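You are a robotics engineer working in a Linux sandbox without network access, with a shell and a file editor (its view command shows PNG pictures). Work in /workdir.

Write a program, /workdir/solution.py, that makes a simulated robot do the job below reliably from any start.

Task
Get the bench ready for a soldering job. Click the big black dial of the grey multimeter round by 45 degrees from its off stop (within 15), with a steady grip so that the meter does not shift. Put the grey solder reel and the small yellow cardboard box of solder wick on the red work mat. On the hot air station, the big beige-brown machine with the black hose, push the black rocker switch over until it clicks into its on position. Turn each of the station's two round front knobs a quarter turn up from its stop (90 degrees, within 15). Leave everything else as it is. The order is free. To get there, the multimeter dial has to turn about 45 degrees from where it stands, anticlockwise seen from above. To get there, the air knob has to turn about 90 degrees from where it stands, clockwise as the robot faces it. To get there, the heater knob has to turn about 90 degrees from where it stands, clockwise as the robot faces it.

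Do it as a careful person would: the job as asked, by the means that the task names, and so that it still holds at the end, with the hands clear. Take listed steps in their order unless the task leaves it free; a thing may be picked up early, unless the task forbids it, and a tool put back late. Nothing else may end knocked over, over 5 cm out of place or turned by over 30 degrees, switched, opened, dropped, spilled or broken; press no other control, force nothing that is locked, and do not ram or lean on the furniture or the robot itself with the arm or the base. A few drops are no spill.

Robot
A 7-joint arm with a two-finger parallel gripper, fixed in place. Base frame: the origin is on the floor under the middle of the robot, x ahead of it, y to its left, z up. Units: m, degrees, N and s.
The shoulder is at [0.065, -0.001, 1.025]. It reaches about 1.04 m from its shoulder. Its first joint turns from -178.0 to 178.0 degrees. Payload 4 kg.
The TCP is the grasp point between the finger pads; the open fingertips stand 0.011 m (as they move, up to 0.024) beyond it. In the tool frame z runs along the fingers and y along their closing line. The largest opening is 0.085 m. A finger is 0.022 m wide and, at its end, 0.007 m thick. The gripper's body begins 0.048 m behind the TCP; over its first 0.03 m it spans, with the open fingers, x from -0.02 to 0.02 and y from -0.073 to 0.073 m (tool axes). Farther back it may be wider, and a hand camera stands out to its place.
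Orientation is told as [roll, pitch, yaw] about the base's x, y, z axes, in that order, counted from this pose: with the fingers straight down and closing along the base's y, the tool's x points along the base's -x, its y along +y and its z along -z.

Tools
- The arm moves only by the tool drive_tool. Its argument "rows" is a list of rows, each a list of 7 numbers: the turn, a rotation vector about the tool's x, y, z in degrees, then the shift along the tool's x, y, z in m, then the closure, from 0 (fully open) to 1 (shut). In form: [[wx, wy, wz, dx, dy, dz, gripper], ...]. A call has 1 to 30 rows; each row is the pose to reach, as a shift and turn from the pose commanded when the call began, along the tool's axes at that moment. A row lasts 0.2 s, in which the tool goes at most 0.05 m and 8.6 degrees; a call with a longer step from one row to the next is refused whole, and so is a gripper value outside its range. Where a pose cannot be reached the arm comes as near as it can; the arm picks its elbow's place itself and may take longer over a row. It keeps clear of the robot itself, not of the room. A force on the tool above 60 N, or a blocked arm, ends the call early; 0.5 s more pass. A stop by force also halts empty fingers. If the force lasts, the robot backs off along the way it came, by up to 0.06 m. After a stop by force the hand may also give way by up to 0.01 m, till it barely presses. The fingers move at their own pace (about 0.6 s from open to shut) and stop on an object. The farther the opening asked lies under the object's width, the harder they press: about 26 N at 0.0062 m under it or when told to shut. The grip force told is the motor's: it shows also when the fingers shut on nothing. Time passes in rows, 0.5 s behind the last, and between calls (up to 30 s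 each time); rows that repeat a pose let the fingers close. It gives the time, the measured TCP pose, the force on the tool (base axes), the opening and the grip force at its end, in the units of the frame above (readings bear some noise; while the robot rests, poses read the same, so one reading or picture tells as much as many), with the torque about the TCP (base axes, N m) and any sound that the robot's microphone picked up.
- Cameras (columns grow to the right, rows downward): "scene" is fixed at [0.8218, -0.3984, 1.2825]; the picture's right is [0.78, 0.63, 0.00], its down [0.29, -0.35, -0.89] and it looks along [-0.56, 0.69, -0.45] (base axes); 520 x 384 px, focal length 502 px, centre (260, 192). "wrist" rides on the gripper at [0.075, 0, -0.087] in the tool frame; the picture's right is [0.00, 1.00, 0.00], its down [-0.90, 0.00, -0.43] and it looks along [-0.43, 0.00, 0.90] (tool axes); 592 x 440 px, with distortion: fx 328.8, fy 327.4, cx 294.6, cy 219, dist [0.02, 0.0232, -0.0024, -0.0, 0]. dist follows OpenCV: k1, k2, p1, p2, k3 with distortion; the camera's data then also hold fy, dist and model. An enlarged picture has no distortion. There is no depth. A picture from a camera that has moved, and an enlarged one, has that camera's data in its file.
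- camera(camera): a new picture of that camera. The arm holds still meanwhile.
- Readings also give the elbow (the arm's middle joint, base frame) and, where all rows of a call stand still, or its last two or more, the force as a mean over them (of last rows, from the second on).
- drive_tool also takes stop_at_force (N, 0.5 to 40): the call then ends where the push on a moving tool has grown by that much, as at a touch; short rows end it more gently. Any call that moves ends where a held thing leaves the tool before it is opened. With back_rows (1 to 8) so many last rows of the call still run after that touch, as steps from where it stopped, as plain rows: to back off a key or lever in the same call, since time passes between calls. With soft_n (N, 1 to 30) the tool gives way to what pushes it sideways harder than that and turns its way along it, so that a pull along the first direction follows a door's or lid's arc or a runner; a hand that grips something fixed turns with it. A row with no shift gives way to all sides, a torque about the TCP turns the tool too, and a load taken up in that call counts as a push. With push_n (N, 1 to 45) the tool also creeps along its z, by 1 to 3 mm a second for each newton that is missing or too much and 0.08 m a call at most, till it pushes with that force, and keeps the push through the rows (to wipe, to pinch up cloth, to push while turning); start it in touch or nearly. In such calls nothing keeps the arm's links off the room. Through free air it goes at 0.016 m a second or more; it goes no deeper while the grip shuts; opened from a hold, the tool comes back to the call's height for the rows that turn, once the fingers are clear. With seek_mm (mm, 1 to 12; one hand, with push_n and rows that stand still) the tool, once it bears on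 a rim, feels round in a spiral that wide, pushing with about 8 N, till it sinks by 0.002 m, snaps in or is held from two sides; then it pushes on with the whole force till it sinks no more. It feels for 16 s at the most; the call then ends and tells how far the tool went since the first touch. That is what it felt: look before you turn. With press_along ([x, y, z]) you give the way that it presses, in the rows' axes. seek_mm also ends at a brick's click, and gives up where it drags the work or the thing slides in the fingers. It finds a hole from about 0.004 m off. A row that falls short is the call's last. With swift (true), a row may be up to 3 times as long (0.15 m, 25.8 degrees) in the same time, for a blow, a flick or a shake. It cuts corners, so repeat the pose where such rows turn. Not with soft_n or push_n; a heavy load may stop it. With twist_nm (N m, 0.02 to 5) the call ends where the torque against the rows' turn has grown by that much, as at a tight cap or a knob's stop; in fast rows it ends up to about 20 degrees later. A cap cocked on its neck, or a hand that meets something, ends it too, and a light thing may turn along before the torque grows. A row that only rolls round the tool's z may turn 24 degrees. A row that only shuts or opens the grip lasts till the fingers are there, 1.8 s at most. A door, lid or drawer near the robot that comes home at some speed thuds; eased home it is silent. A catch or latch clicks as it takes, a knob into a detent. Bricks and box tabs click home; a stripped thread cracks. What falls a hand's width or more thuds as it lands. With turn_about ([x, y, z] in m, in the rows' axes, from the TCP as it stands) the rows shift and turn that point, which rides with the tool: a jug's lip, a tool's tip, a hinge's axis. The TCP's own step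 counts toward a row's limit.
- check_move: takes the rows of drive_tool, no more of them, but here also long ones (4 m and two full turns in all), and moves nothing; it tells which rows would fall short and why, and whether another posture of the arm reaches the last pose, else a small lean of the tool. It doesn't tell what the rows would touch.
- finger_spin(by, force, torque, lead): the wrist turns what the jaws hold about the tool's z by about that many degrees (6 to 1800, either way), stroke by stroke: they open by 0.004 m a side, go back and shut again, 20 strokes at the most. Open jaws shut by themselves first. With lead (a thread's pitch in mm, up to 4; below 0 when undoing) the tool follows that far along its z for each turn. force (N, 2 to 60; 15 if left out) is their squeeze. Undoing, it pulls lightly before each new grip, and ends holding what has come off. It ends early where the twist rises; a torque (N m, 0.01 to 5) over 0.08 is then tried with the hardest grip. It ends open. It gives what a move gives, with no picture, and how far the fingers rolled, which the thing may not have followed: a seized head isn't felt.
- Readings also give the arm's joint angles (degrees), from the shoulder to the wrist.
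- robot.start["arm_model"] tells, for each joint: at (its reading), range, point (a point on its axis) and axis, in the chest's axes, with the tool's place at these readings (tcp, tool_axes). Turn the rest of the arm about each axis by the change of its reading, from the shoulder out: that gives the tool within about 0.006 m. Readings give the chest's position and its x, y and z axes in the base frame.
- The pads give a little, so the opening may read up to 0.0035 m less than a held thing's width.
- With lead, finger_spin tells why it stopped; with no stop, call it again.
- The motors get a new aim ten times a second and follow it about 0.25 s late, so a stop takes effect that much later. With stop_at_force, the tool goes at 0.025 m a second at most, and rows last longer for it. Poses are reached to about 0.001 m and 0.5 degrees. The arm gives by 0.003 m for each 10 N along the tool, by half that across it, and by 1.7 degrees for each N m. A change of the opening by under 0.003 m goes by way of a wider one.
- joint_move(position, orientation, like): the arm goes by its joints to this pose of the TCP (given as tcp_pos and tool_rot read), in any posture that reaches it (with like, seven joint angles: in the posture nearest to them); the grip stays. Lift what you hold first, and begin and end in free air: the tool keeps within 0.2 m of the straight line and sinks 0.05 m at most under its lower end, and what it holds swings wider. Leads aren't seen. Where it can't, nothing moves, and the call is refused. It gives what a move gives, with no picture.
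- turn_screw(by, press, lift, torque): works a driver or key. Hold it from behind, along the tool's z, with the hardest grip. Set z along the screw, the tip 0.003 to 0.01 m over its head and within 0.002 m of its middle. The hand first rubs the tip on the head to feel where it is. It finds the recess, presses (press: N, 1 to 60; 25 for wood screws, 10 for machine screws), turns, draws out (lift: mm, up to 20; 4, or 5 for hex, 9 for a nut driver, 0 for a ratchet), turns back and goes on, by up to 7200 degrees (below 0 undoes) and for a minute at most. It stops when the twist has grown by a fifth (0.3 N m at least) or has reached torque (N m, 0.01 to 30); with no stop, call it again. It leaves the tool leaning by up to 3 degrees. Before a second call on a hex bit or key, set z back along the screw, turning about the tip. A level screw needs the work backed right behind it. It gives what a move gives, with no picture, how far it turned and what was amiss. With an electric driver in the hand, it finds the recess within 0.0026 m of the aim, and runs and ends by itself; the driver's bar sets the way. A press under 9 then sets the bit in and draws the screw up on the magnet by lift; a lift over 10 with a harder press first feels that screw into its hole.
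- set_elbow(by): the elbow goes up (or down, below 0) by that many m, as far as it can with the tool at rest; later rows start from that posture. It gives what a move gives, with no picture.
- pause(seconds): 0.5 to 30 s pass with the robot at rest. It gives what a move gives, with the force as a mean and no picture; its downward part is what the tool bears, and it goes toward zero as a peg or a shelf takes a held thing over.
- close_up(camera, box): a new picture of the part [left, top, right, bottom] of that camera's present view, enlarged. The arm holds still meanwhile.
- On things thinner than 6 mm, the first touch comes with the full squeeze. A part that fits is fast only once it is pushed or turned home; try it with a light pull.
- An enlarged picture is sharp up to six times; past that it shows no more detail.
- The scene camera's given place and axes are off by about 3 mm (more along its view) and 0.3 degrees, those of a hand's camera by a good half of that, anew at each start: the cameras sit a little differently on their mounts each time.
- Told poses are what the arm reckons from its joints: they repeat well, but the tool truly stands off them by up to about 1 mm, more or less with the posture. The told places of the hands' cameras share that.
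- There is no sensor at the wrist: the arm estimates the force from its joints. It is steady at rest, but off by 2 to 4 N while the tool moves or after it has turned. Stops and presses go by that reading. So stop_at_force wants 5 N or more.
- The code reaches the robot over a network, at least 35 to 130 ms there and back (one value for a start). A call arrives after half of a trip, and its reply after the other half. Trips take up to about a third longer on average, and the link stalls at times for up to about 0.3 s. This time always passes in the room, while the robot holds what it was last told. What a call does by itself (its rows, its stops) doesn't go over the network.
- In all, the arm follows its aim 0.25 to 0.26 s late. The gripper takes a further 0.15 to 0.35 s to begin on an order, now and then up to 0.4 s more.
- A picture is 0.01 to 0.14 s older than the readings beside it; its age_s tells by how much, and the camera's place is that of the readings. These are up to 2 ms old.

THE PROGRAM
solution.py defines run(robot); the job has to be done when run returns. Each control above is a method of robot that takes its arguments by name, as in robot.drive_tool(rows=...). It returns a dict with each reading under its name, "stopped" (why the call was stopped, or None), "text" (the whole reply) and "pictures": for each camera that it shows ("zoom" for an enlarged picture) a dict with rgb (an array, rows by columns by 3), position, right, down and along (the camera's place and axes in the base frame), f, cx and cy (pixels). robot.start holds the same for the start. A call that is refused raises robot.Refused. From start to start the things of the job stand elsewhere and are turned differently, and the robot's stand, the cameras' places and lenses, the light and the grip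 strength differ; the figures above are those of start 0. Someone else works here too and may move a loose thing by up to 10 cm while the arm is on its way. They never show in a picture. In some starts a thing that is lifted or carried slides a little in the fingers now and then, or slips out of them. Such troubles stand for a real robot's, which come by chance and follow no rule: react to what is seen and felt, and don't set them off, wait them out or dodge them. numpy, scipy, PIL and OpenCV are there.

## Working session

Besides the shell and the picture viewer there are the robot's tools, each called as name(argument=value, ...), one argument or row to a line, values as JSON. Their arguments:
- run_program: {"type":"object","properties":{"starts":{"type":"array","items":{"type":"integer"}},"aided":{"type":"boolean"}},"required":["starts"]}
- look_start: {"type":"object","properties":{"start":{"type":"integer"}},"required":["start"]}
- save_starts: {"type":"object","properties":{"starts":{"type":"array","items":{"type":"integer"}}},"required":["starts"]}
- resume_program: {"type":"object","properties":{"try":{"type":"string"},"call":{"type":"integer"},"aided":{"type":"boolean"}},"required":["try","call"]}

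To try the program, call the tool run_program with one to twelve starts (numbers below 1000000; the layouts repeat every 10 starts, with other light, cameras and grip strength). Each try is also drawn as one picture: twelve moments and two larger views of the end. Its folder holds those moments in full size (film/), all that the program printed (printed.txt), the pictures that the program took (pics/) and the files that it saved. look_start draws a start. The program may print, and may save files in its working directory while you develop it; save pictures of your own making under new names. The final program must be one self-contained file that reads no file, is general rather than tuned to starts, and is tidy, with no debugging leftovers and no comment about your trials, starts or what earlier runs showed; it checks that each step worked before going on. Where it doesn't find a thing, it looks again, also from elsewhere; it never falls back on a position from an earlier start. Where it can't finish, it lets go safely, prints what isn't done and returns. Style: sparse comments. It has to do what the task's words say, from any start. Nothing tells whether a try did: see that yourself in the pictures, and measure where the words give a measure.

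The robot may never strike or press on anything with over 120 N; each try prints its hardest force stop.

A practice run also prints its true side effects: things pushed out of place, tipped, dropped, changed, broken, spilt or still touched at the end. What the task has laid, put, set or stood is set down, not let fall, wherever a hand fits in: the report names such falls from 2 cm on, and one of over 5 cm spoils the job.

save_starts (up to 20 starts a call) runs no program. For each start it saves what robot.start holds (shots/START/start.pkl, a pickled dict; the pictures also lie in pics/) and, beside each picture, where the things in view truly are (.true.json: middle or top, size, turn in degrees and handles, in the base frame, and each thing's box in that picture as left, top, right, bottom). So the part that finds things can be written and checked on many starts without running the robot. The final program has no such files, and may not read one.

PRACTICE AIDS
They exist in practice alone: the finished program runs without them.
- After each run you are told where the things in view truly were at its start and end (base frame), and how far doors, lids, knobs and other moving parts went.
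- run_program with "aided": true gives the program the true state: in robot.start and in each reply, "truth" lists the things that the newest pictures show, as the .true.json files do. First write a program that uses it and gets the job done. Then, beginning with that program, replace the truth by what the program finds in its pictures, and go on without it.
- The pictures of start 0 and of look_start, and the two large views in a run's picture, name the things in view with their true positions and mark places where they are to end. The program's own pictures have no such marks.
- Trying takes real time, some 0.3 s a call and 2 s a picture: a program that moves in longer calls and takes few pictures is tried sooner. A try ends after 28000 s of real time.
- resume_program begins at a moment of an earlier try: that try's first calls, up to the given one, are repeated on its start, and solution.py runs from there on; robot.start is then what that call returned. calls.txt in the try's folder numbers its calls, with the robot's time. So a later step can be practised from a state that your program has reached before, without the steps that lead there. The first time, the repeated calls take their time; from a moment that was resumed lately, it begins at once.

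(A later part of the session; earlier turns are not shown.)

View /workdir/pics/m_scene0.png

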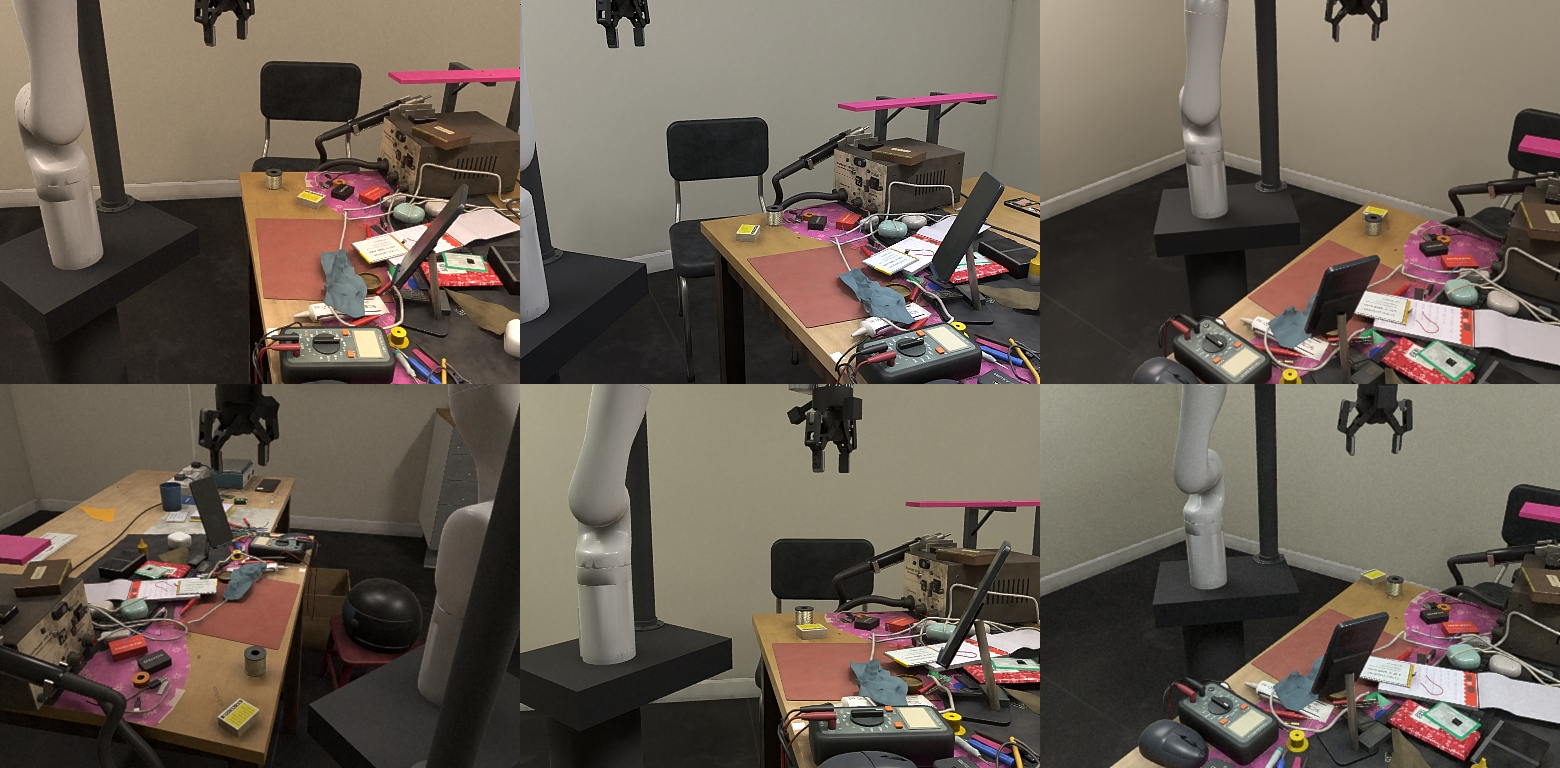

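View /workdir/pics/m_wrist0.png

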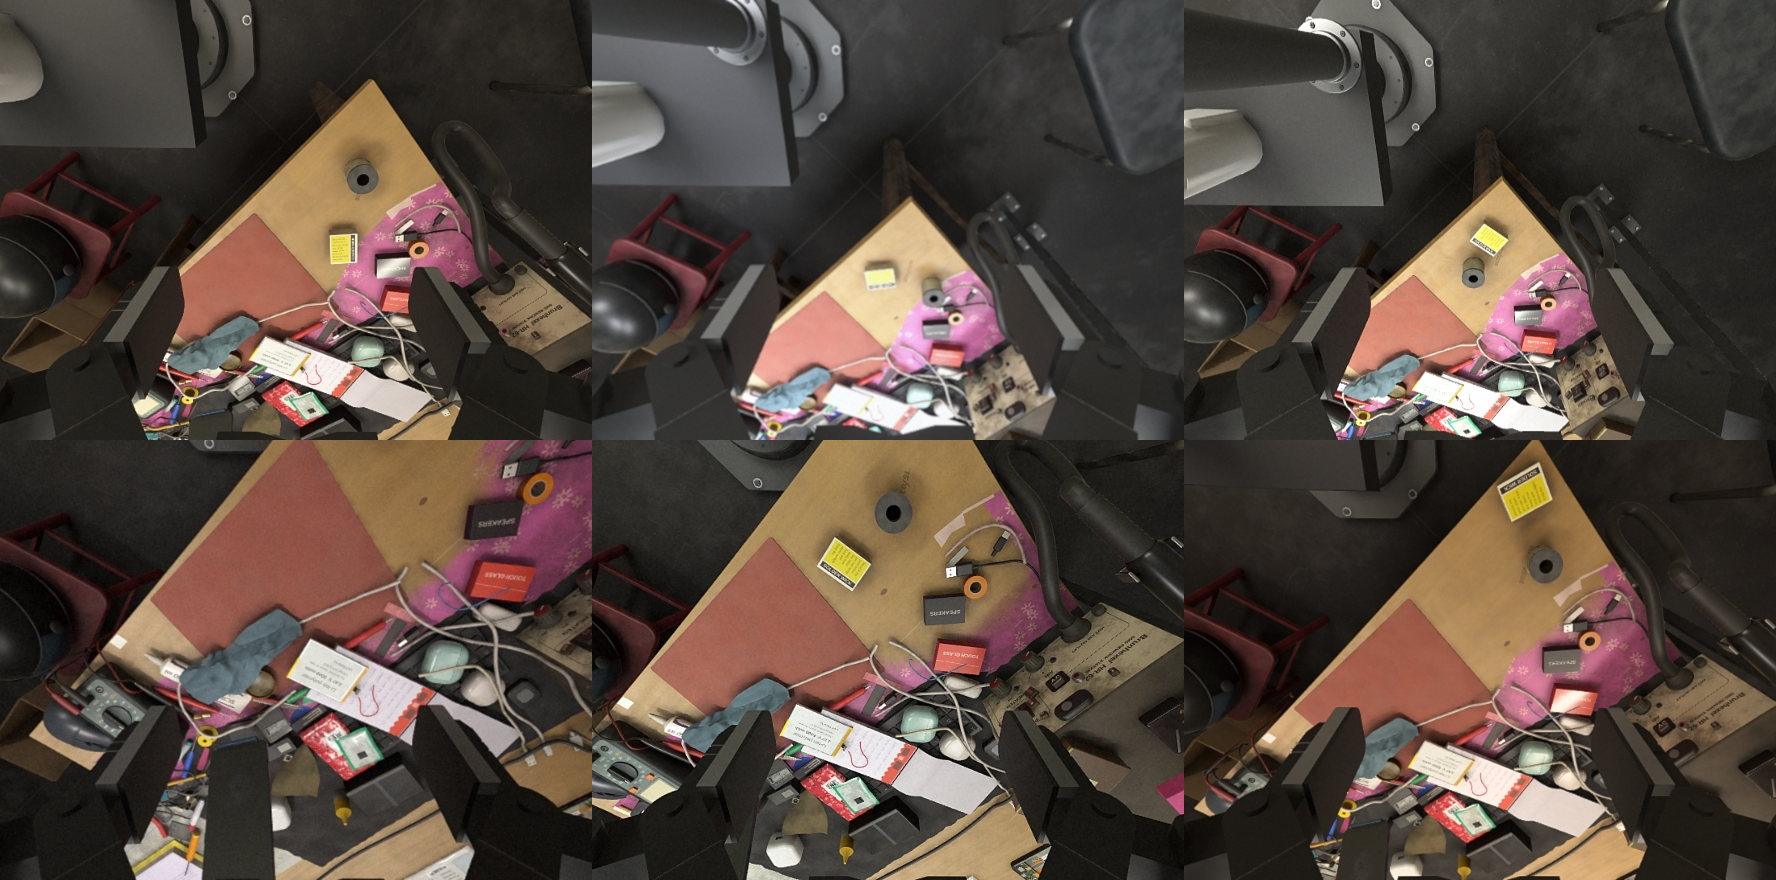

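```bash
mkdir -p /workdir/dev && cd /workdir && cat > dev/base.py <<'E'
import numpy as np, cv2, pickle
from scipy.spatial.transform import Rotation as Rot
R0=np.diag([-1.,1.,-1.])
UP=np.array([0,0,1.])
def unit(v): v=np.asarray(v,float); return v/np.linalg.norm(v)
def rot_of(rpy): return Rot.from_euler('xyz',rpy,degrees=True).as_matrix()@R0
def rpy_of(R): return Rot.from_matrix(R@R0).as_euler('xyz',degrees=True)
def about(a,deg): return Rot.from_rotvec(unit(a)*np.radians(deg)).as_matrix()
def down(yaw): return about(UP,yaw)@R0
def tilted(yaw,pitch): return about(UP,yaw)@about([0,1,0],-pitch)@R0
class Arm:
    def __init__(s,robot):
        s.r=robot; s.g=0.; s.take(robot.start); s.n=0
    def take(s,o):
        s.o=o; s.p=np.array(o['tcp_pos']); s.R=rot_of(o['tool_rot']); return o
    def rows(s,p,R,step=0.04,turn=7.5,g=None):
        g=s.g if g is None else g
        w=Rot.from_matrix(s.R.T@R).as_rotvec(degrees=True); d=s.R.T@(p-s.p)
        n=max(1,int(np.ceil(max(np.linalg.norm(d)/step,np.linalg.norm(w)/turn))))
        return [[*map(float,w*k/n),*map(float,d*k/n),g] for k in range(1,n+1)]
    def go(s,p,R,step=0.04,turn=7.5,**kw):
        p=np.array(p,float)
        while True:
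            rows=s.rows(p,R,step,turn)
            o=s.take(s.r.drive_tool(rows=rows[:30],**kw))
            if len(rows)<=30 or o['stopped']: break
        print('go',np.round(p,4),'->',o['tcp_pos'],o['tool_rot'],o['joint angles'],o['contact_force'],o['stopped'],list(o['pictures']))
        return o
    def keep(s,name,pic):
        pickle.dump(pic,open(name+'.pkl','wb')); return pic
    def shot(s,name): 
        o=s.r.camera(camera='wrist'); return s.keep(name,dict(o['pictures']['wrist'],tcp=s.p,R=s.R,truth=o.get('truth')))
    def zoom(s,name,box): 
        o=s.r.close_up(camera='wrist',box=[int(b) for b in box]); return s.keep(name,dict(o['pictures']['zoom'],tcp=s.p,R=s.R,truth=o.get('truth')))
def project(pic,P):
    d=np.asarray(P)-pic['position']; z=d@pic['along']
    return np.stack([pic['cx']+pic['f']*(d@pic['right'])/z,pic['cy']+pic.get('fy',pic['f'])*(d@pic['down'])/z],-1)
CAM=np.array([0.075,0,-0.087]); LOOK=unit([-0.43,0,0.90])
def view(target,dist,R): return np.asarray(target)-R@(LOOK*dist+CAM)
E
cat > dev/ex1.py <<'E'
def run(robot):
    a=Arm(robot)
    dial=np.array([0.577,0.047,0.801])
    R=tilted(0,-25.5)
    a.go([0.4,0.25,1.1],R)
    print(a.o['text'])
    a.shot('over')
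    a.go(view(dial,0.25,R),R)
    p=a.shot('dial'); u,v=project(p,dial); a.zoom('dialz',[u-100,v-75,u+100,v+75]); a.zoom('dialzz',[u-50,v-37,u+50,v+37])
    a.go([0.4,0.25,1.05],R)
    k=np.array([0.425,0.6,0.81])
    R=tilted(48.6,20)
    a.go(view(k,0.33,R),R)
    p=a.shot('st'); u,v=project(p,k); a.zoom('stz',[u-100,v-75,u+100,v+75])
    R=tilted(48.6,45)
    a.go(view(k,0.26,R),R)
    p=a.shot('st2'); u,v=project(p,k); a.zoom('st2z',[u-100,v-75,u+100,v+75])
    for n,k in dict(air=[0.4,0.615,0.784],heat=[0.44,0.58,0.784],sw=[0.443,0.586,0.843]).items():
        u,v=project(p,k); a.zoom(n,[u-40,v-30,u+40,v+30])
    o=robot.camera(camera='scene')
    print(o['text'])
E
cat dev/base.py dev/ex1.py > solution.py
```

```text
(no output)
```

run_program(
  starts=[0],
  aided=true,
)

```text
start 0: the program ran to its end; ended at 14 s after 17 calls; force stops 0; side effects: none; picture: runs/002_start0/film.png
truly, at the start (base frame, m): multimeter dial middle [0.577, 0.047, 0.801], turned to 0.0 degrees (shut 0.0, open 225.0); solder reel middle [0.19, 0.438, 0.778], turned -17.0 degrees; red work mat top [0.396, 0.242, 0.762], turned -45.0 degrees; yellow solder wick box middle [0.303, 0.424, 0.769], turned 94.0 degrees; hot air station power switch middle [0.443, 0.586, 0.843], turned to -11.0 degrees (shut -11.0, open 11.0); air knob middle [0.402, 0.617, 0.784], turned to 0.0 degrees (shut 0.0, open 240.0); heater knob middle [0.443, 0.582, 0.784], turned to 0.0 degrees (shut 0.0, open 240.0); steel shim middle [0.275, 0.512, 0.761], turned -44.0 degrees; black USB plug middle [0.288, 0.519, 0.765], turned 100.0 degrees; old grey cable middle [0.255, 0.549, 0.763]; cut-off black phone plug middle [0.26, 0.561, 0.763], turned -28.0 degrees; black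 spares box middle [0.337, 0.501, 0.768], turned -85.0 degrees; heat tape roll middle [0.308, 0.536, 0.766], turned -45.0 degrees; short black cable middle [0.289, 0.586, 0.762]; hot air hose middle [0.217, 0.606, 0.751]; hot air gun middle [0.305, 0.707, 0.885], turned -131.0 degrees
truly, at the end (base frame, m): multimeter dial middle [0.577, 0.047, 0.801], turned to 0.0 degrees (shut 0.0, open 225.0); solder reel middle [0.19, 0.438, 0.778], turned -17.0 degrees; red work mat top [0.396, 0.242, 0.762], turned -45.0 degrees; yellow solder wick box middle [0.303, 0.424, 0.769], turned 94.0 degrees; hot air station power switch middle [0.443, 0.586, 0.843], turned to -11.0 degrees (shut -11.0, open 11.0); air knob middle [0.402, 0.617, 0.784], turned to 0.0 degrees (shut 0.0, open 240.0); heater knob middle [0.443, 0.582, 0.784], turned to 0.0 degrees (shut 0.0, open 240.0); black spares box middle [0.337, 0.501, 0.768], turned -85.0 degrees; heat tape roll middle [0.308, 0.536, 0.766], turned -45.0 degrees; black USB plug middle [0.288, 0.519, 0.765], turned 100.0 degrees; red spares box middle [0.402, 0.525, 0.769], turned -97.0 degrees; thin blue wire middle [0.42, 0.487, 0.773]; old grey cable middle [0.255, 0.549, 0.763]; cut-off black phone plug middle [0.26, 0.561, 0.763], turned -28.0 degrees; short black cable middle [0.289, 0.586, 0.762]; white car charger middle [0.446, 0.534, 0.77], turned -111.0 degrees
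truly, parts that move: multimeter dial turns from 0 (shut) to 225 (open) degrees: 0 at the start, 0 to 0 on the way, 0 at the end; hot air station power switch turns from -11 (shut) to 11 (open) degrees: -11 at the start, -11 to -11 on the way, -11 at the end; air knob turns from 0 (shut) to 240 (open) degrees: 0 at the start, 0 to 0 on the way, 0 at the end; heater knob turns from 0 (shut) to 240 (open) degrees: 0 at the start, 0 to 0 on the way, 0 at the end; battery connector turns from 0 (shut) to 70 (open) degrees: 40 at the start, 40 to 40 on the way, 40 at the end; multimeter light button slides from 0 (shut) to 2 (open) mm: -0 at the start, -0 to -0 on the way, -0 at the end; multimeter hold button slides from 0 (shut) to 2 (open) mm: -0 at the start, -0 to -0 on the way, -0 at the end; left mouse button turns from 0 (shut) to 1 (open) degrees: -0 at the start, -0 to -0 on the way, -0 at the end
go [0.4  0.25 1.1 ] -> [0.4003, 0.2486, 1.0993] [0.2, 25.4, 0.2] [35.6, 31.6, 15.8, 59.7, -18.3, 113.0, 156.2] [-3.5, 1.0, 3.2] None []
t: 2.2
tcp_pos: [0.4003, 0.2486, 1.0993]
tool_rot: [0.2, 25.4, 0.2]
contact_force: [-3.5, 1.0, 3.2]
torque: [-0.31, -0.84, -0.01]
opening: 0.0853
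grip_force: 0.1
joint angles: [35.6, 31.6, 15.8, 59.7, -18.3, 113.0, 156.2]
elbow: [0.2441, 0.125, 1.3819]
joints allow a turn about the tool's z of: [340.0, -20.0]
chest position: [0.0001, -0.0, 1.0249]
chest axes: [[1.0, -0.0001, 0.0], [0.0001, 1.0, 0.0], [0.0, 0.0, 1.0]]
go [0.6071 0.047  0.9402] -> [0.6059, 0.0466, 0.9403] [-0.1, 25.9, -0.5] [4.0, 61.1, 0.9, 30.6, -2.6, 114.1, 175.7] [-2.4, 0.8, 3.7] None []
go [0.4  0.25 1.05] -> [0.3995, 0.2495, 1.0482] [0.0, 25.4, 0.4] [24.1, 32.5, -6.9, 67.3, -9.0, 102.3, 149.6] [-1.2, 1.1, 3.1] None []
go [0.3355 0.4985 0.985 ] -> [0.3352, 0.4985, 0.9856] [-0.1, -20.1, 48.7] [54.6, 26.2, -13.7, 88.5, 16.3, 47.7, 153.5] [-2.2, -0.6, -1.0] None []
go [0.3386 0.502  0.8881] -> [0.3391, 0.5015, 0.888] [-0.1, -44.8, 48.5] [101.2, 37.8, 46.9, 122.2, 36.1, -17.8, 117.8] [-2.7, -1.6, -2.7] None []
taken
```

```bash
cd /workdir; ls runs/002_start0 runs/002_start0/pics; cat runs/002_start0/calls.txt; cat > dev/mont.py <<'E'
import sys,cv2,numpy as np,pickle
def load(f): return pickle.load(open(f,'rb'))['rgb'][...,::-1] if f.endswith('.pkl') else cv2.imread(f)
def mont(ims,cols,out,w=None):
    H=max(i.shape[0] for i in ims); W=max(i.shape[1] for i in ims)
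    if w: H=int(H*w/W); W=w
    rows=-(-len(ims)//cols); m=np.zeros((rows*H,cols*W,3),np.uint8)
    for k,i in enumerate(ims):
        if i.ndim==2: i=np.dstack([i]*3)
        if w:
            s=min(W/i.shape[1],H/i.shape[0]); i=cv2.resize(i,(int(i.shape[1]*s),int(i.shape[0]*s)),interpolation=cv2.INTER_AREA if s<1 else cv2.INTER_CUBIC)
        m[k//cols*H:k//cols*H+i.shape[0],k%cols*W:k%cols*W+i.shape[1]]=i
    cv2.imwrite(out,m)
if __name__=='__main__':
    mont([load(f) for f in sys.argv[3:]],int(sys.argv[1]),'/workdir/pics/m.png',int(sys.argv[2]) or None)
E
cd runs/002_start0; python3 ../../dev/mont.py 2 0 over.pkl dial.pkl dialz.pkl dialzz.pkl; cp ../../pics/m.png ../../pics/m1.png;  python3 ../../dev/mont.py 3 640 st.pkl stz.pkl st2z.pkl air.pkl heat.pkl sw.pkl; python3 -c "
import pickle;d=pickle.load(open('air.pkl','rb'));print({k:(v if k!='rgb' else v.shape) for k,v in d.items() if k!='truth'})"
```

```text
runs/002_start0:
air.pkl
calls.txt
dial.pkl
dialz.pkl
dialzz.pkl
film
film.png
heat.pkl
over.pkl
pics
printed.txt
solution.py
st.pkl
st2.pkl
st2z.pkl
stz.pkl
sw.pkl

runs/002_start0/pics:
000_scene.json
000_scene.png
000_wrist.json
000_wrist.png
002_wrist.json
002_wrist.png
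004_wrist.json
004_wrist.png
006_zoom.json
006_zoom.png
007_zoom.json
007_zoom.png
011_wrist.json
011_wrist.png
012_zoom.json
012_zoom.png
014_wrist.json
014_wrist.png
015_zoom.json
015_zoom.png
016_zoom.json
016_zoom.png
017_zoom.json
017_zoom.png
018_zoom.json
018_zoom.png
019_scene.json
019_scene.png
1 2.2 s drive_tool
2 2.3 s camera
3 4.8 s drive_tool
4 5.1 s camera
5 5.2 s close_up
6 5.3 s close_up
7 8.2 s drive_tool
8 10.7 s drive_tool
9 10.8 s camera
10 10.9 s close_up
11 13.0 s drive_tool
12 13.1 s camera
13 13.2 s close_up
14 13.3 s close_up
15 13.4 s close_up
16 13.5 s close_up
17 13.6 s camera
{'position': array([0.2629, 0.4164, 0.8957]), 'right': array([-0.7481,  0.6636, -0.0012]), 'down': array([0.2226, 0.2527, 0.9416]), 'along': array([ 0.6251,  0.7041, -0.3368]), 'f': 2426.0, 'cx': 35.0, 'cy': 451.1, 'age_s': 0.028, 'rgb': (444, 592, 3), 'tcp': array([0.3391, 0.5015, 0.888 ]), 'R': array([[-0.4701758 , -0.74813968,  0.46821122],
       [-0.53143706,  0.66354012,  0.52658253],
       [-0.70463421, -0.00123843, -0.70956966]])}
```

View /workdir/pics/m1.png

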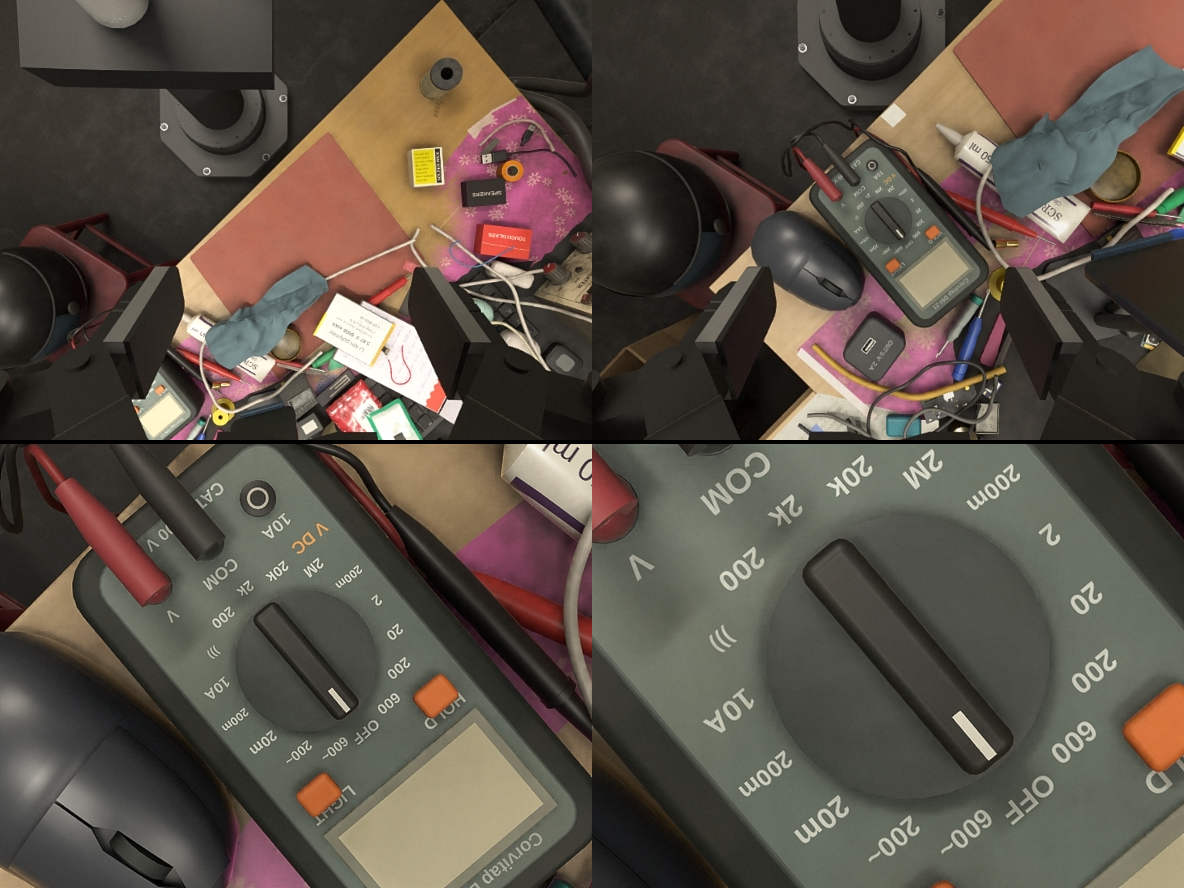

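View /workdir/pics/m.png

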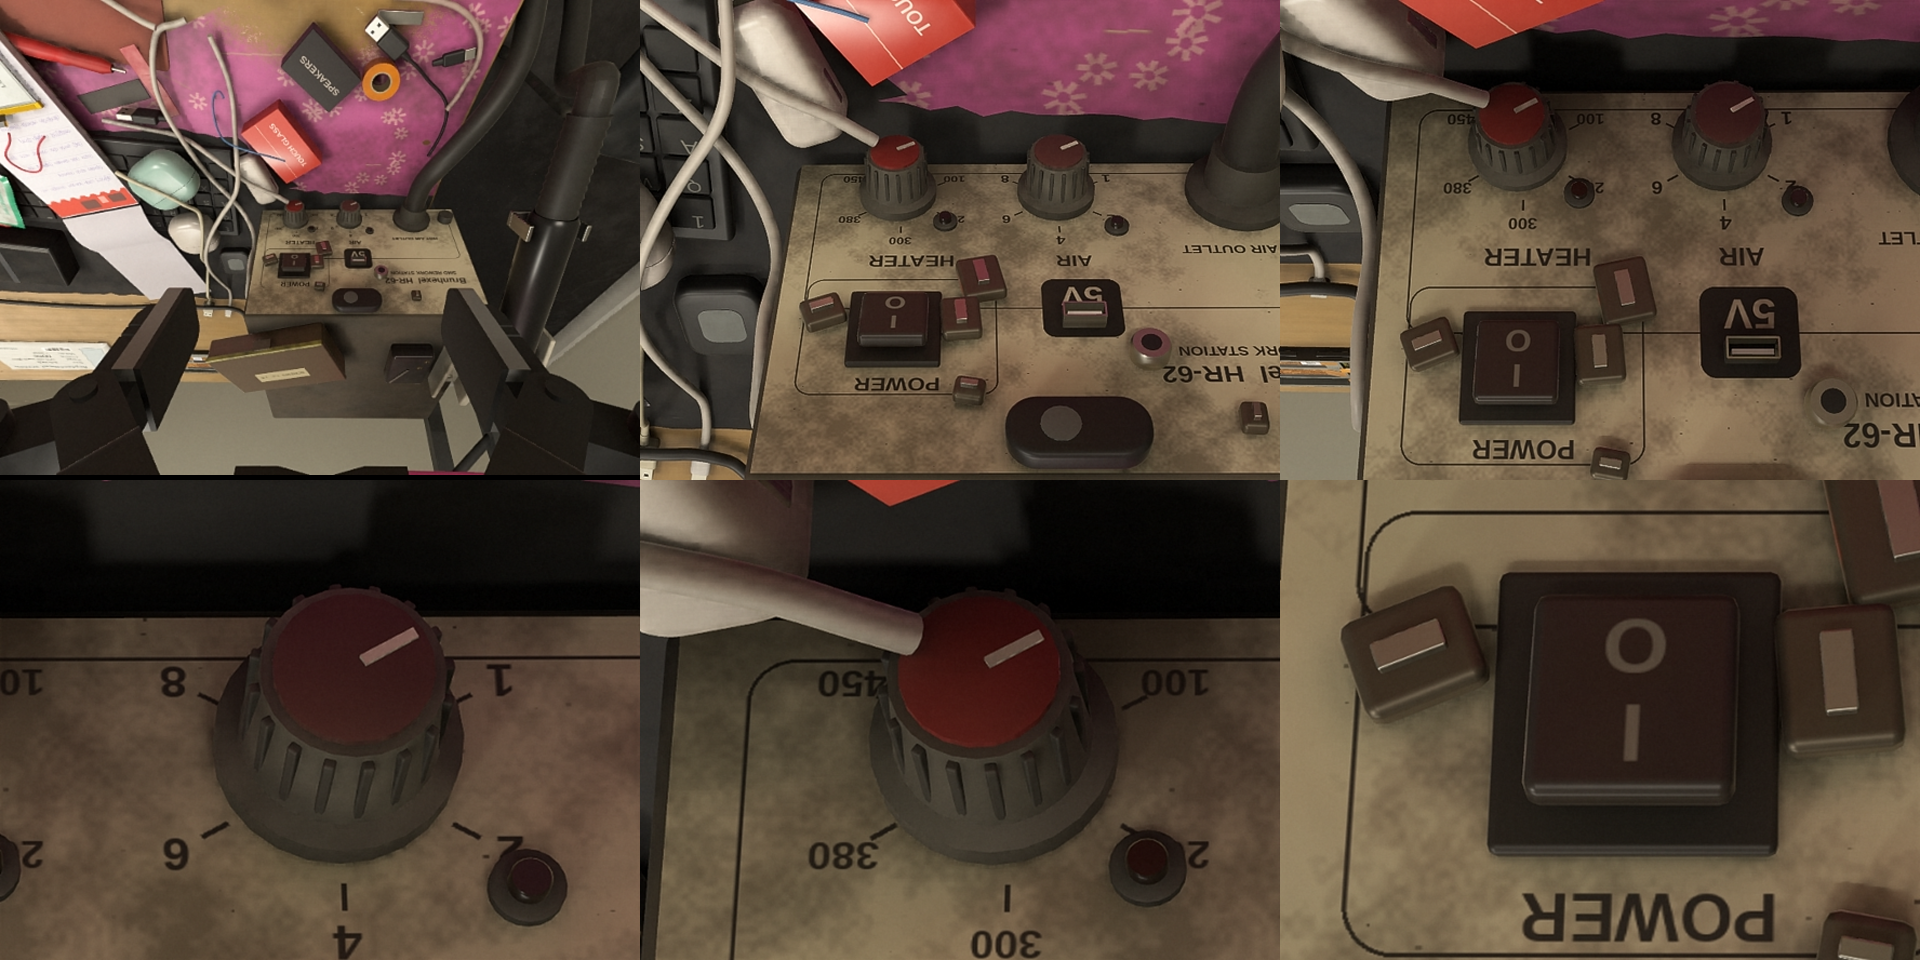

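View /workdir/runs/002_start0/film.png

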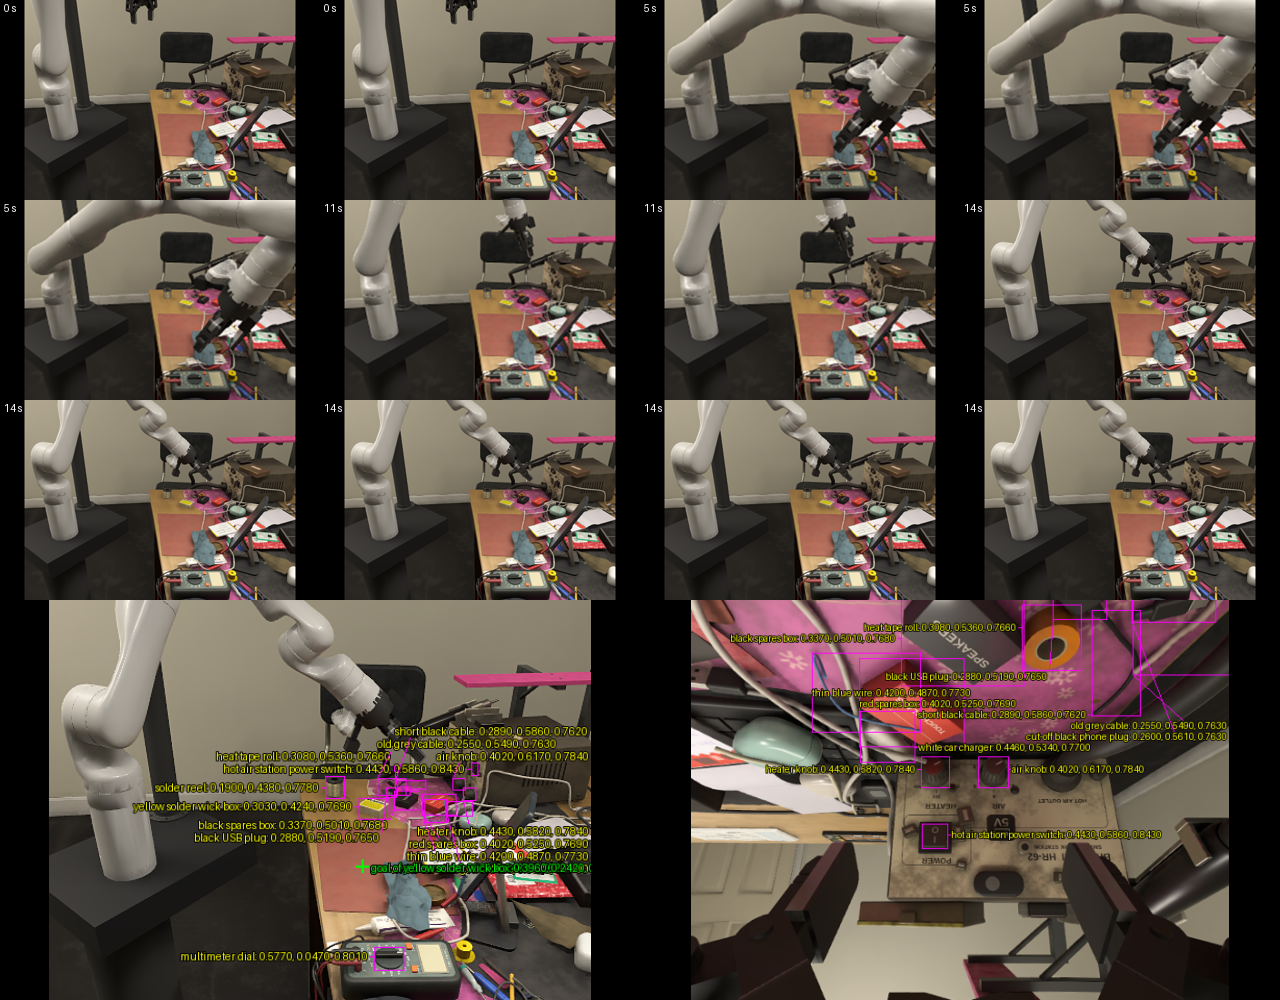

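```bash
cd /workdir; python3 - <<'E'
import pickle,glob
th={}
for f in glob.glob('runs/002_start0/*.pkl'):
    for t in pickle.load(open(f,'rb'))['truth'] or []: th[t['name']]=t
for n,t in th.items(): print({k:v for k,v in t.items() if k!='box'})
E
cat > dev/ex2.py <<'E'
def run(robot):
    a=Arm(robot)
    def sc(name,P,w):
        s=robot.start['pictures']['scene']; u,v=project(s,P)
        a.keep(name,dict(robot.close_up(camera='scene',box=[int(u-w),int(v-w*.74),int(u+w),int(v+w*.74)])['pictures']['zoom'],tcp=a.p,R=a.R))
    a.go([0.45,0.1,1.0],down(39))
    a.go([0.5,0.0,1.0],down(39)); sc('g_side',a.p+[0,0,0.09],160)
    a.g=0.75; a.go([0.5,0.0,1.0],down(39));a.take(robot.drive_tool(rows=[[0,0,0,0,0,0,a.g]]));print(a.o['text']); sc('g_side2',a.p+[0,0,0.04],90); a.shot('w75')
    a.go([0.5,0.0,1.0],down(129)); sc('g_front',a.p+[0,0,0.09],160)
    for g in (0.2,0.4,0.5,0.6,0.7,0.8,0.9,1.0):
        a.g=g; a.take(robot.drive_tool(rows=[[0,0,0,0,0,0,a.g]]*2)); print(g,a.o['opening'],a.o['grip_force'],a.o['t'])
    a.shot('w100')
    a.g=0; a.go([0.35,0.3,1.05],down(48))
    k=np.array([0.43,0.57,0.784])
    for i,(yaw,pitch) in enumerate([(48.6,-25),(48.6,0),(20,20),(75,20),(48.6,35)]):
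        R=tilted(yaw,pitch)
        a.go(view(k,0.32 if pitch<0 else 0.27,R),R)
        p=a.shot(f'k{i}'); u,v=project(p,k); a.zoom(f'kz{i}',[u-90,v-67,u+90,v+67])
E
cat dev/base.py dev/ex2.py > solution.py
```

```text
{'name': 'multimeter dial', 'centre': [0.577, 0.047, 0.801], 'handles': [[0.577, 0.047, 0.805]], 'moves': 'turns', 'axis': [0.0, 0.0, 1.0], 'pivot': [0.577, 0.047, 0.8], 'now': 0.0, 'shut_open': [0.0, 225.0]}
{'name': 'solder reel', 'centre': [0.19, 0.438, 0.778], 'size': [0.039, 0.037, 0.037], 'yaw': -17.0, 'tilt': 0, 'foot_top_z': [0.76, 0.797]}
{'name': 'red work mat', 'top': [0.396, 0.242, 0.762], 'size': [0.22, 0.13], 'yaw': -45.0}
{'name': 'yellow solder wick box', 'centre': [0.303, 0.424, 0.769], 'size': [0.04, 0.05, 0.018], 'yaw': 94.0, 'tilt': 0, 'foot_top_z': [0.76, 0.778]}
{'name': 'hot air station power switch', 'centre': [0.443, 0.586, 0.843], 'handles': [[0.441, 0.583, 0.848]], 'moves': 'turns', 'axis': [-0.75, 0.66, 0.0], 'pivot': [0.445, 0.588, 0.843], 'now': -11.0, 'shut_open': [-11.0, 11.0]}
{'name': 'air knob', 'centre': [0.402, 0.617, 0.784], 'handles': [[0.4, 0.615, 0.784]], 'moves': 'turns', 'axis': [0.66, 0.75, 0.0], 'pivot': [0.408, 0.624, 0.784], 'now': 0.0, 'shut_open': [0.0, 240.0]}
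{'name': 'heater knob', 'centre': [0.443, 0.582, 0.784], 'handles': [[0.44, 0.58, 0.784]], 'moves': 'turns', 'axis': [0.66, 0.75, 0.0], 'pivot': [0.448, 0.589, 0.784], 'now': 0.0, 'shut_open': [0.0, 240.0]}
{'name': 'multimeter light button', 'centre': [0.612, 0.05, 0.799], 'handles': [[0.612, 0.05, 0.801]], 'moves': 'slides', 'axis': [0.0, 0.0, -1.0], 'now': -0.0, 'shut_open': [0.0, 0.002]}
{'name': 'multimeter hold button', 'centre': [0.586, 0.081, 0.799], 'handles': [[0.586, 0.081, 0.801]], 'moves': 'slides', 'axis': [0.0, 0.0, -1.0], 'now': -0.0, 'shut_open': [0.0, 0.002]}
{'name': 'left mouse button', 'centre': [0.619, 0.004, 0.786], 'handles': [[0.624, 0.013, 0.786]], 'moves': 'turns', 'axis': [-0.79, 0.61, 0.0], 'pivot': [0.614, -0.02, 0.793], 'now': -0.0, 'shut_open': [0.0, 1.0]}
{'name': 'multimeter', 'centre': [0.582, 0.051, 0.787], 'size': [0.078, 0.16, 0.055], 'yaw': -50.0, 'tilt': 0, 'foot_top_z': [0.76, 0.815]}
{'name': 'mouse wheel', 'centre': [0.63, 0.0, 0.782], 'moves': 'turns', 'axis': [0.79, -0.61, 0.0], 'pivot': [0.63, 0.0, 0.782], 'now': 0.0, 'shut_open': [0.0, 360.0]}
{'name': 'right mouse button', 'centre': [0.636, -0.01, 0.786], 'handles': [[0.643, -0.002, 0.786]], 'moves': 'turns', 'axis': [-0.79, 0.61, 0.0], 'pivot': [0.614, -0.02, 0.793], 'now': -0.0, 'shut_open': [0.0, 1.0]}
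{'name': 'dark blue phone', 'centre': [0.632, 0.22, 0.903], 'size': [0.076, 0.164, 0.008], 'yaw': -75.0, 'tilt': 66, 'foot_top_z': [0.826, 0.98]}
{'name': 'computer mouse', 'centre': [0.612, -0.022, 0.777], 'size': [0.063, 0.108, 0.035], 'yaw': -38.0, 'tilt': 0, 'foot_top_z': [0.76, 0.795]}
{'name': 'black test probe', 'centre': [0.574, 0.11, 0.769], 'size': [0.114, 0.011, 0.011], 'yaw': -136.0, 'tilt': 38, 'foot_top_z': [0.753, 0.786]}
{'name': 'black spares box', 'centre': [0.337, 0.501, 0.768], 'size': [0.05, 0.035, 0.016], 'yaw': -85.0, 'tilt': 0, 'foot_top_z': [0.76, 0.776]}
{'name': 'heat tape roll', 'centre': [0.308, 0.536, 0.766], 'size': [0.028, 0.027, 0.012], 'yaw': -45.0, 'tilt': 0, 'foot_top_z': [0.76, 0.772]}
{'name': 'black USB plug', 'centre': [0.288, 0.519, 0.765], 'size': [0.039, 0.015, 0.008], 'yaw': 100.0, 'tilt': 13, 'foot_top_z': [0.76, 0.771]}
{'name': 'red spares box', 'centre': [0.402, 0.525, 0.769], 'size': [0.062, 0.04, 0.018], 'yaw': -97.0, 'tilt': 0, 'foot_top_z': [0.76, 0.778]}
{'name': 'thin blue wire', 'centre': [0.42, 0.487, 0.773], 'corners': [[0.409, 0.535, 0.779], [0.409, 0.535, 0.779], [0.4, 0.463, 0.785], [0.427, 0.467, 0.761]], 'top_z': 0.785}
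{'name': 'old grey cable', 'centre': [0.255, 0.549, 0.763], 'corners': [[0.282, 0.593, 0.765], [0.256, 0.581, 0.763], [0.253, 0.519, 0.762], [0.273, 0.498, 0.762]], 'top_z': 0.765}
{'name': 'cut-off black phone plug', 'centre': [0.26, 0.561, 0.763], 'size': [0.03, 0.01, 0.006], 'yaw': -28.0, 'tilt': 0, 'foot_top_z': [0.76, 0.765]}
{'name': 'short black cable', 'centre': [0.289, 0.586, 0.762], 'corners': [[0.315, 0.625, 0.761], [0.315, 0.625, 0.761], [0.285, 0.538, 0.765], [0.285, 0.538, 0.765]], 'top_z': 0.765}
{'name': 'white car charger', 'centre': [0.446, 0.534, 0.77], 'size': [0.054, 0.022, 0.02], 'yaw': -111.0, 'tilt': 0, 'foot_top_z': [0.76, 0.78]}
{'name': 'red rubber work mat', 'centre': [0.427, 0.265, 0.761], 'size': [0.289, 0.23, 0.002], 'yaw': -45.0, 'tilt': 0, 'foot_top_z': [0.76, 0.762]}
{'name': 'blue-grey rag', 'centre': [0.5, 0.213, 0.775], 'corners': [[0.469, 0.294, 0.77], [0.433, 0.263, 0.774], [0.524, 0.132, 0.781], [0.576, 0.162, 0.769]], 'top_z': 0.789, 'own_corners': [[0.433, 0.263, 0.774], [0.517, 0.137, 0.778], [0.576, 0.162, 0.769], [0.469, 0.294, 0.77]], 'lies_open': 0.86}
{'name': 'white phone battery', 'centre': [0.518, 0.327, 0.782], 'size': [0.088, 0.064, 0.004], 'yaw': -119.0, 'tilt': 1, 'foot_top_z': [0.779, 0.785]}
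{'name': 'looped white cable', 'centre': [0.522, 0.231, 0.771], 'corners': [[0.399, 0.406, 0.779], [0.399, 0.406, 0.779], [0.543, 0.127, 0.778], [0.625, 0.158, 0.779]], 'top_z': 0.78}
{'name': 'flux tin', 'centre': [0.541, 0.236, 0.768], 'size': [0.044, 0.044, 0.013], 'yaw': -45.0, 'tilt': 0, 'foot_top_z': [0.762, 0.775]}
{'name': 'red hook probe', 'centre': [0.471, 0.374, 0.768], 'size': [0.079, 0.012, 0.012], 'yaw': -55.0, 'tilt': 1, 'foot_top_z': [0.762, 0.774]}
{'name': 'battery connector', 'centre': [0.543, 0.367, 0.788], 'handles': [[0.544, 0.367, 0.789]], 'moves': 'turns', 'axis': [0.87, -0.49, -0.02], 'pivot': [0.541, 0.363, 0.784], 'now': 40.0, 'shut_open': [0.0, 70.0]}
{'name': 'red needle pick', 'centre': [0.57, 0.256, 0.77], 'size': [0.067, 0.007, 0.007], 'yaw': -100.0, 'tilt': 44, 'foot_top_z': [0.761, 0.778]}
{'name': 'amber screw box', 'centre': [0.492, 0.623, 0.905], 'size': [0.1, 0.07, 0.02], 'yaw': -23.0, 'tilt': 0, 'foot_top_z': [0.895, 0.915]}
{'name': 'hot air gun', 'centre': [0.305, 0.707, 0.885], 'size': [0.281, 0.039, 0.039], 'yaw': -131.0, 'tilt': 19, 'foot_top_z': [0.821, 0.949]}
{'name': 'steel shim', 'centre': [0.275, 0.512, 0.761], 'size': [0.031, 0.008, 0.003], 'yaw': -44.0, 'tilt': 0, 'foot_top_z': [0.76, 0.763]}
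{'name': 'black charger module', 'centre': [0.415, 0.709, 0.902], 'size': [0.036, 0.056, 0.014], 'yaw': -41.0, 'tilt': 0, 'foot_top_z': [0.895, 0.909]}
```

run_program(
  starts=[0],
  aided=true,
)

```text
start 0: the program ran to its end; ended at 35 s after 34 calls; force stops 0; side effects: none; picture: runs/003_start0/film.png
truly, at the start (base frame, m): multimeter dial middle [0.577, 0.047, 0.801], turned to 0.0 degrees (shut 0.0, open 225.0); solder reel middle [0.19, 0.438, 0.778], turned -17.0 degrees; red work mat top [0.396, 0.242, 0.762], turned -45.0 degrees; yellow solder wick box middle [0.303, 0.424, 0.769], turned 94.0 degrees; hot air station power switch middle [0.443, 0.586, 0.843], turned to -11.0 degrees (shut -11.0, open 11.0); air knob middle [0.402, 0.617, 0.784], turned to 0.0 degrees (shut 0.0, open 240.0); heater knob middle [0.443, 0.582, 0.784], turned to 0.0 degrees (shut 0.0, open 240.0); steel shim middle [0.275, 0.512, 0.761], turned -44.0 degrees; black USB plug middle [0.288, 0.519, 0.765], turned 100.0 degrees; old grey cable middle [0.255, 0.549, 0.763]; cut-off black phone plug middle [0.26, 0.561, 0.763], turned -28.0 degrees; black spares box middle [0.337, 0.501, 0.768], turned -85.0 degrees; heat tape roll middle [0.308, 0.536, 0.766], turned -45.0 degrees; short black cable middle [0.289, 0.586, 0.762]; hot air hose middle [0.217, 0.606, 0.751]; hot air gun middle [0.305, 0.707, 0.885], turned -131.0 degrees
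truly, at the end (base frame, m): multimeter dial middle [0.577, 0.047, 0.801], turned to 0.0 degrees (shut 0.0, open 225.0); solder reel middle [0.19, 0.438, 0.778], turned -17.0 degrees; red work mat top [0.396, 0.242, 0.762], turned -45.0 degrees; yellow solder wick box middle [0.303, 0.424, 0.769], turned 94.0 degrees; hot air station power switch middle [0.443, 0.586, 0.843], turned to -11.0 degrees (shut -11.0, open 11.0); air knob middle [0.402, 0.617, 0.784], turned to 0.0 degrees (shut 0.0, open 240.0); heater knob middle [0.443, 0.582, 0.784], turned to 0.0 degrees (shut 0.0, open 240.0); black spares box middle [0.337, 0.501, 0.768], turned -85.0 degrees; thin blue wire middle [0.42, 0.487, 0.773]; red spares box middle [0.402, 0.525, 0.769], turned -97.0 degrees; heat tape roll middle [0.308, 0.536, 0.766], turned -45.0 degrees; black USB plug middle [0.288, 0.519, 0.765], turned 100.0 degrees; steel shim middle [0.275, 0.512, 0.761], turned -44.0 degrees; white car charger middle [0.446, 0.534, 0.77], turned -111.0 degrees; short white cable middle [0.464, 0.487, 0.772]; red tape liner middle [0.446, 0.424, 0.762], turned -114.0 degrees
truly, parts that move: multimeter dial turns from 0 (shut) to 225 (open) degrees: 0 at the start, 0 to 0 on the way, 0 at the end; hot air station power switch turns from -11 (shut) to 11 (open) degrees: -11 at the start, -11 to -11 on the way, -11 at the end; air knob turns from 0 (shut) to 240 (open) degrees: 0 at the start, 0 to 0 on the way, 0 at the end; heater knob turns from 0 (shut) to 240 (open) degrees: 0 at the start, 0 to 0 on the way, 0 at the end; multimeter hold button slides from 0 (shut) to 2 (open) mm: -0 at the start, -0 to -0 on the way, -0 at the end; multimeter light button slides from 0 (shut) to 2 (open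) mm: -0 at the start, -0 to -0 on the way, -0 at the end; left mouse button turns from 0 (shut) to 1 (open) degrees: -0 at the start, -0 to -0 on the way, -0 at the end; mouse wheel turns from 0 (shut) to 360 (open) degrees: 0 at the start, 0 to 0 on the way, 0 at the end
go [0.45 0.1  1.  ] -> [0.449, 0.1005, 0.9992] [-0.1, -0.1, 39.0] [-30.6, 30.3, -68.8, 95.9, 29.4, 74.2, 175.1] [-3.6, 1.0, 1.7] None []
go [0.5 0.  1. ] -> [0.501, -0.0003, 1.0] [0.4, 0.0, 39.0] [-43.5, 48.4, -87.4, 88.3, 47.9, 89.2, 175.5] [-2.0, -1.1, -1.4] None []
go [0.5 0.  1. ] -> [0.4998, -0.0005, 0.9999] [-0.4, 0.1, 39.0] [-43.4, 49.0, -88.7, 88.9, 49.3, 89.9, 174.0] [-3.4, -0.5, 0.3] None []
t: 9.2
tcp_pos: [0.4998, -0.0003, 0.9999]
tool_rot: [-0.4, 0.1, 39.0]
contact_force: [-3.2, 0.4, 0.6]
mean force: [-3.31, 0.37, 0.91]
torque: [-0.22, -0.41, -0.09]
opening: 0.0208
grip_force: 0.1
joint angles: [-43.4, 49.0, -88.7, 88.9, 49.3, 89.9, 174.0]
elbow: [0.2801, -0.224, 1.3061]
joints allow a turn about the tool's z of: [360.0, -10.0]
chest position: [0.0001, -0.0, 1.0249]
chest axes: [[1.0, 0.0, 0.0], [0.0, 1.0, 0.0], [0.0, 0.0, 1.0]]
go [0.5 0.  1. ] -> [0.4991, 0.0004, 0.9995] [-0.4, -0.2, 58.3] [-36.1, 72.2, -118.8, 89.6, 70.5, 117.2, 175.5] [-2.8, -1.2, -0.3] None []
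0.2 0.0685 0.1 12.9
0.4 0.0515 0.0 14.3
0.5 0.0425 0.1 15.7
0.6 0.0345 0.1 16.9
0.7 0.0253 0.1 18.1
0.8 0.0173 0.0 19.5
0.9 0.0088 0.0 21.0
1.0 0.0 21.3 22.4
go [0.35 0.3  1.05] -> [0.3505, 0.3006, 1.0496] [-0.1, 0.5, 47.6] [1.1, 48.6, -97.5, 85.6, 48.5, 98.9, 134.8] [-3.4, -2.1, -0.3] None []
go [0.4487 0.5912 0.9934] -> [0.407, 0.4691, 1.0184] [0.2, 14.2, 48.5] [46.7, 59.5, -39.6, 21.2, 30.9, 117.3, 166.9] [-3.5, -1.6, 0.2] None []
go [0.4026 0.5389 0.9406] -> [0.4027, 0.5388, 0.9407] [0.0, 0.3, 48.5] [44.8, 56.2, -40.2, 44.7, 32.4, 87.4, 156.6] [-2.6, -1.8, -0.2] None []
go [0.3431 0.5384 0.917 ] -> [0.3434, 0.538, 0.9167] [0.1, -20.2, 20.1] [55.4, 40.5, -25.5, 80.2, 40.1, 56.0, 105.2] [-1.6, 0.9, -0.8] None []
go [0.4061 0.4807 0.917 ] -> [0.406, 0.4804, 0.9175] [-0.2, -20.0, 75.2] [19.1, 45.1, -55.2, 88.3, 42.4, 47.6, 171.6] [-3.3, -1.2, -1.3] None []
go [0.3482 0.4772 0.8886] -> [0.3479, 0.478, 0.8884] [0.3, -34.9, 48.1] [70.4, 28.2, 9.4, 115.7, 58.0, 4.7, 108.0] [-1.7, -2.4, -2.0] None []
```

```bash
cd /workdir/runs/003_start0; python3 ../../dev/mont.py 3 600 g_side.pkl g_side2.pkl g_front.pkl w75.pkl w100.pkl k1.pkl;  cp ../../pics/m.png ../../pics/m1.png;  python3 ../../dev/mont.py 3 640 kz0.pkl kz1.pkl kz2.pkl kz3.pkl kz4.pkl k4.pkl;  python3 -c "
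import pickle;d=pickle.load(open('k4.pkl','rb'));print([t for t in d['truth'] if 'white' in t['name']])"
```

```text
[{'name': 'white car charger', 'centre': [0.446, 0.534, 0.77], 'size': [0.054, 0.022, 0.02], 'yaw': -111.0, 'tilt': 0, 'foot_top_z': [0.76, 0.78]}, {'name': 'short white cable', 'centre': [0.464, 0.487, 0.772], 'corners': [[0.439, 0.568, 0.781], [0.439, 0.568, 0.781], [0.504, 0.413, 0.763], [0.504, 0.413, 0.763]], 'top_z': 0.782}]
```

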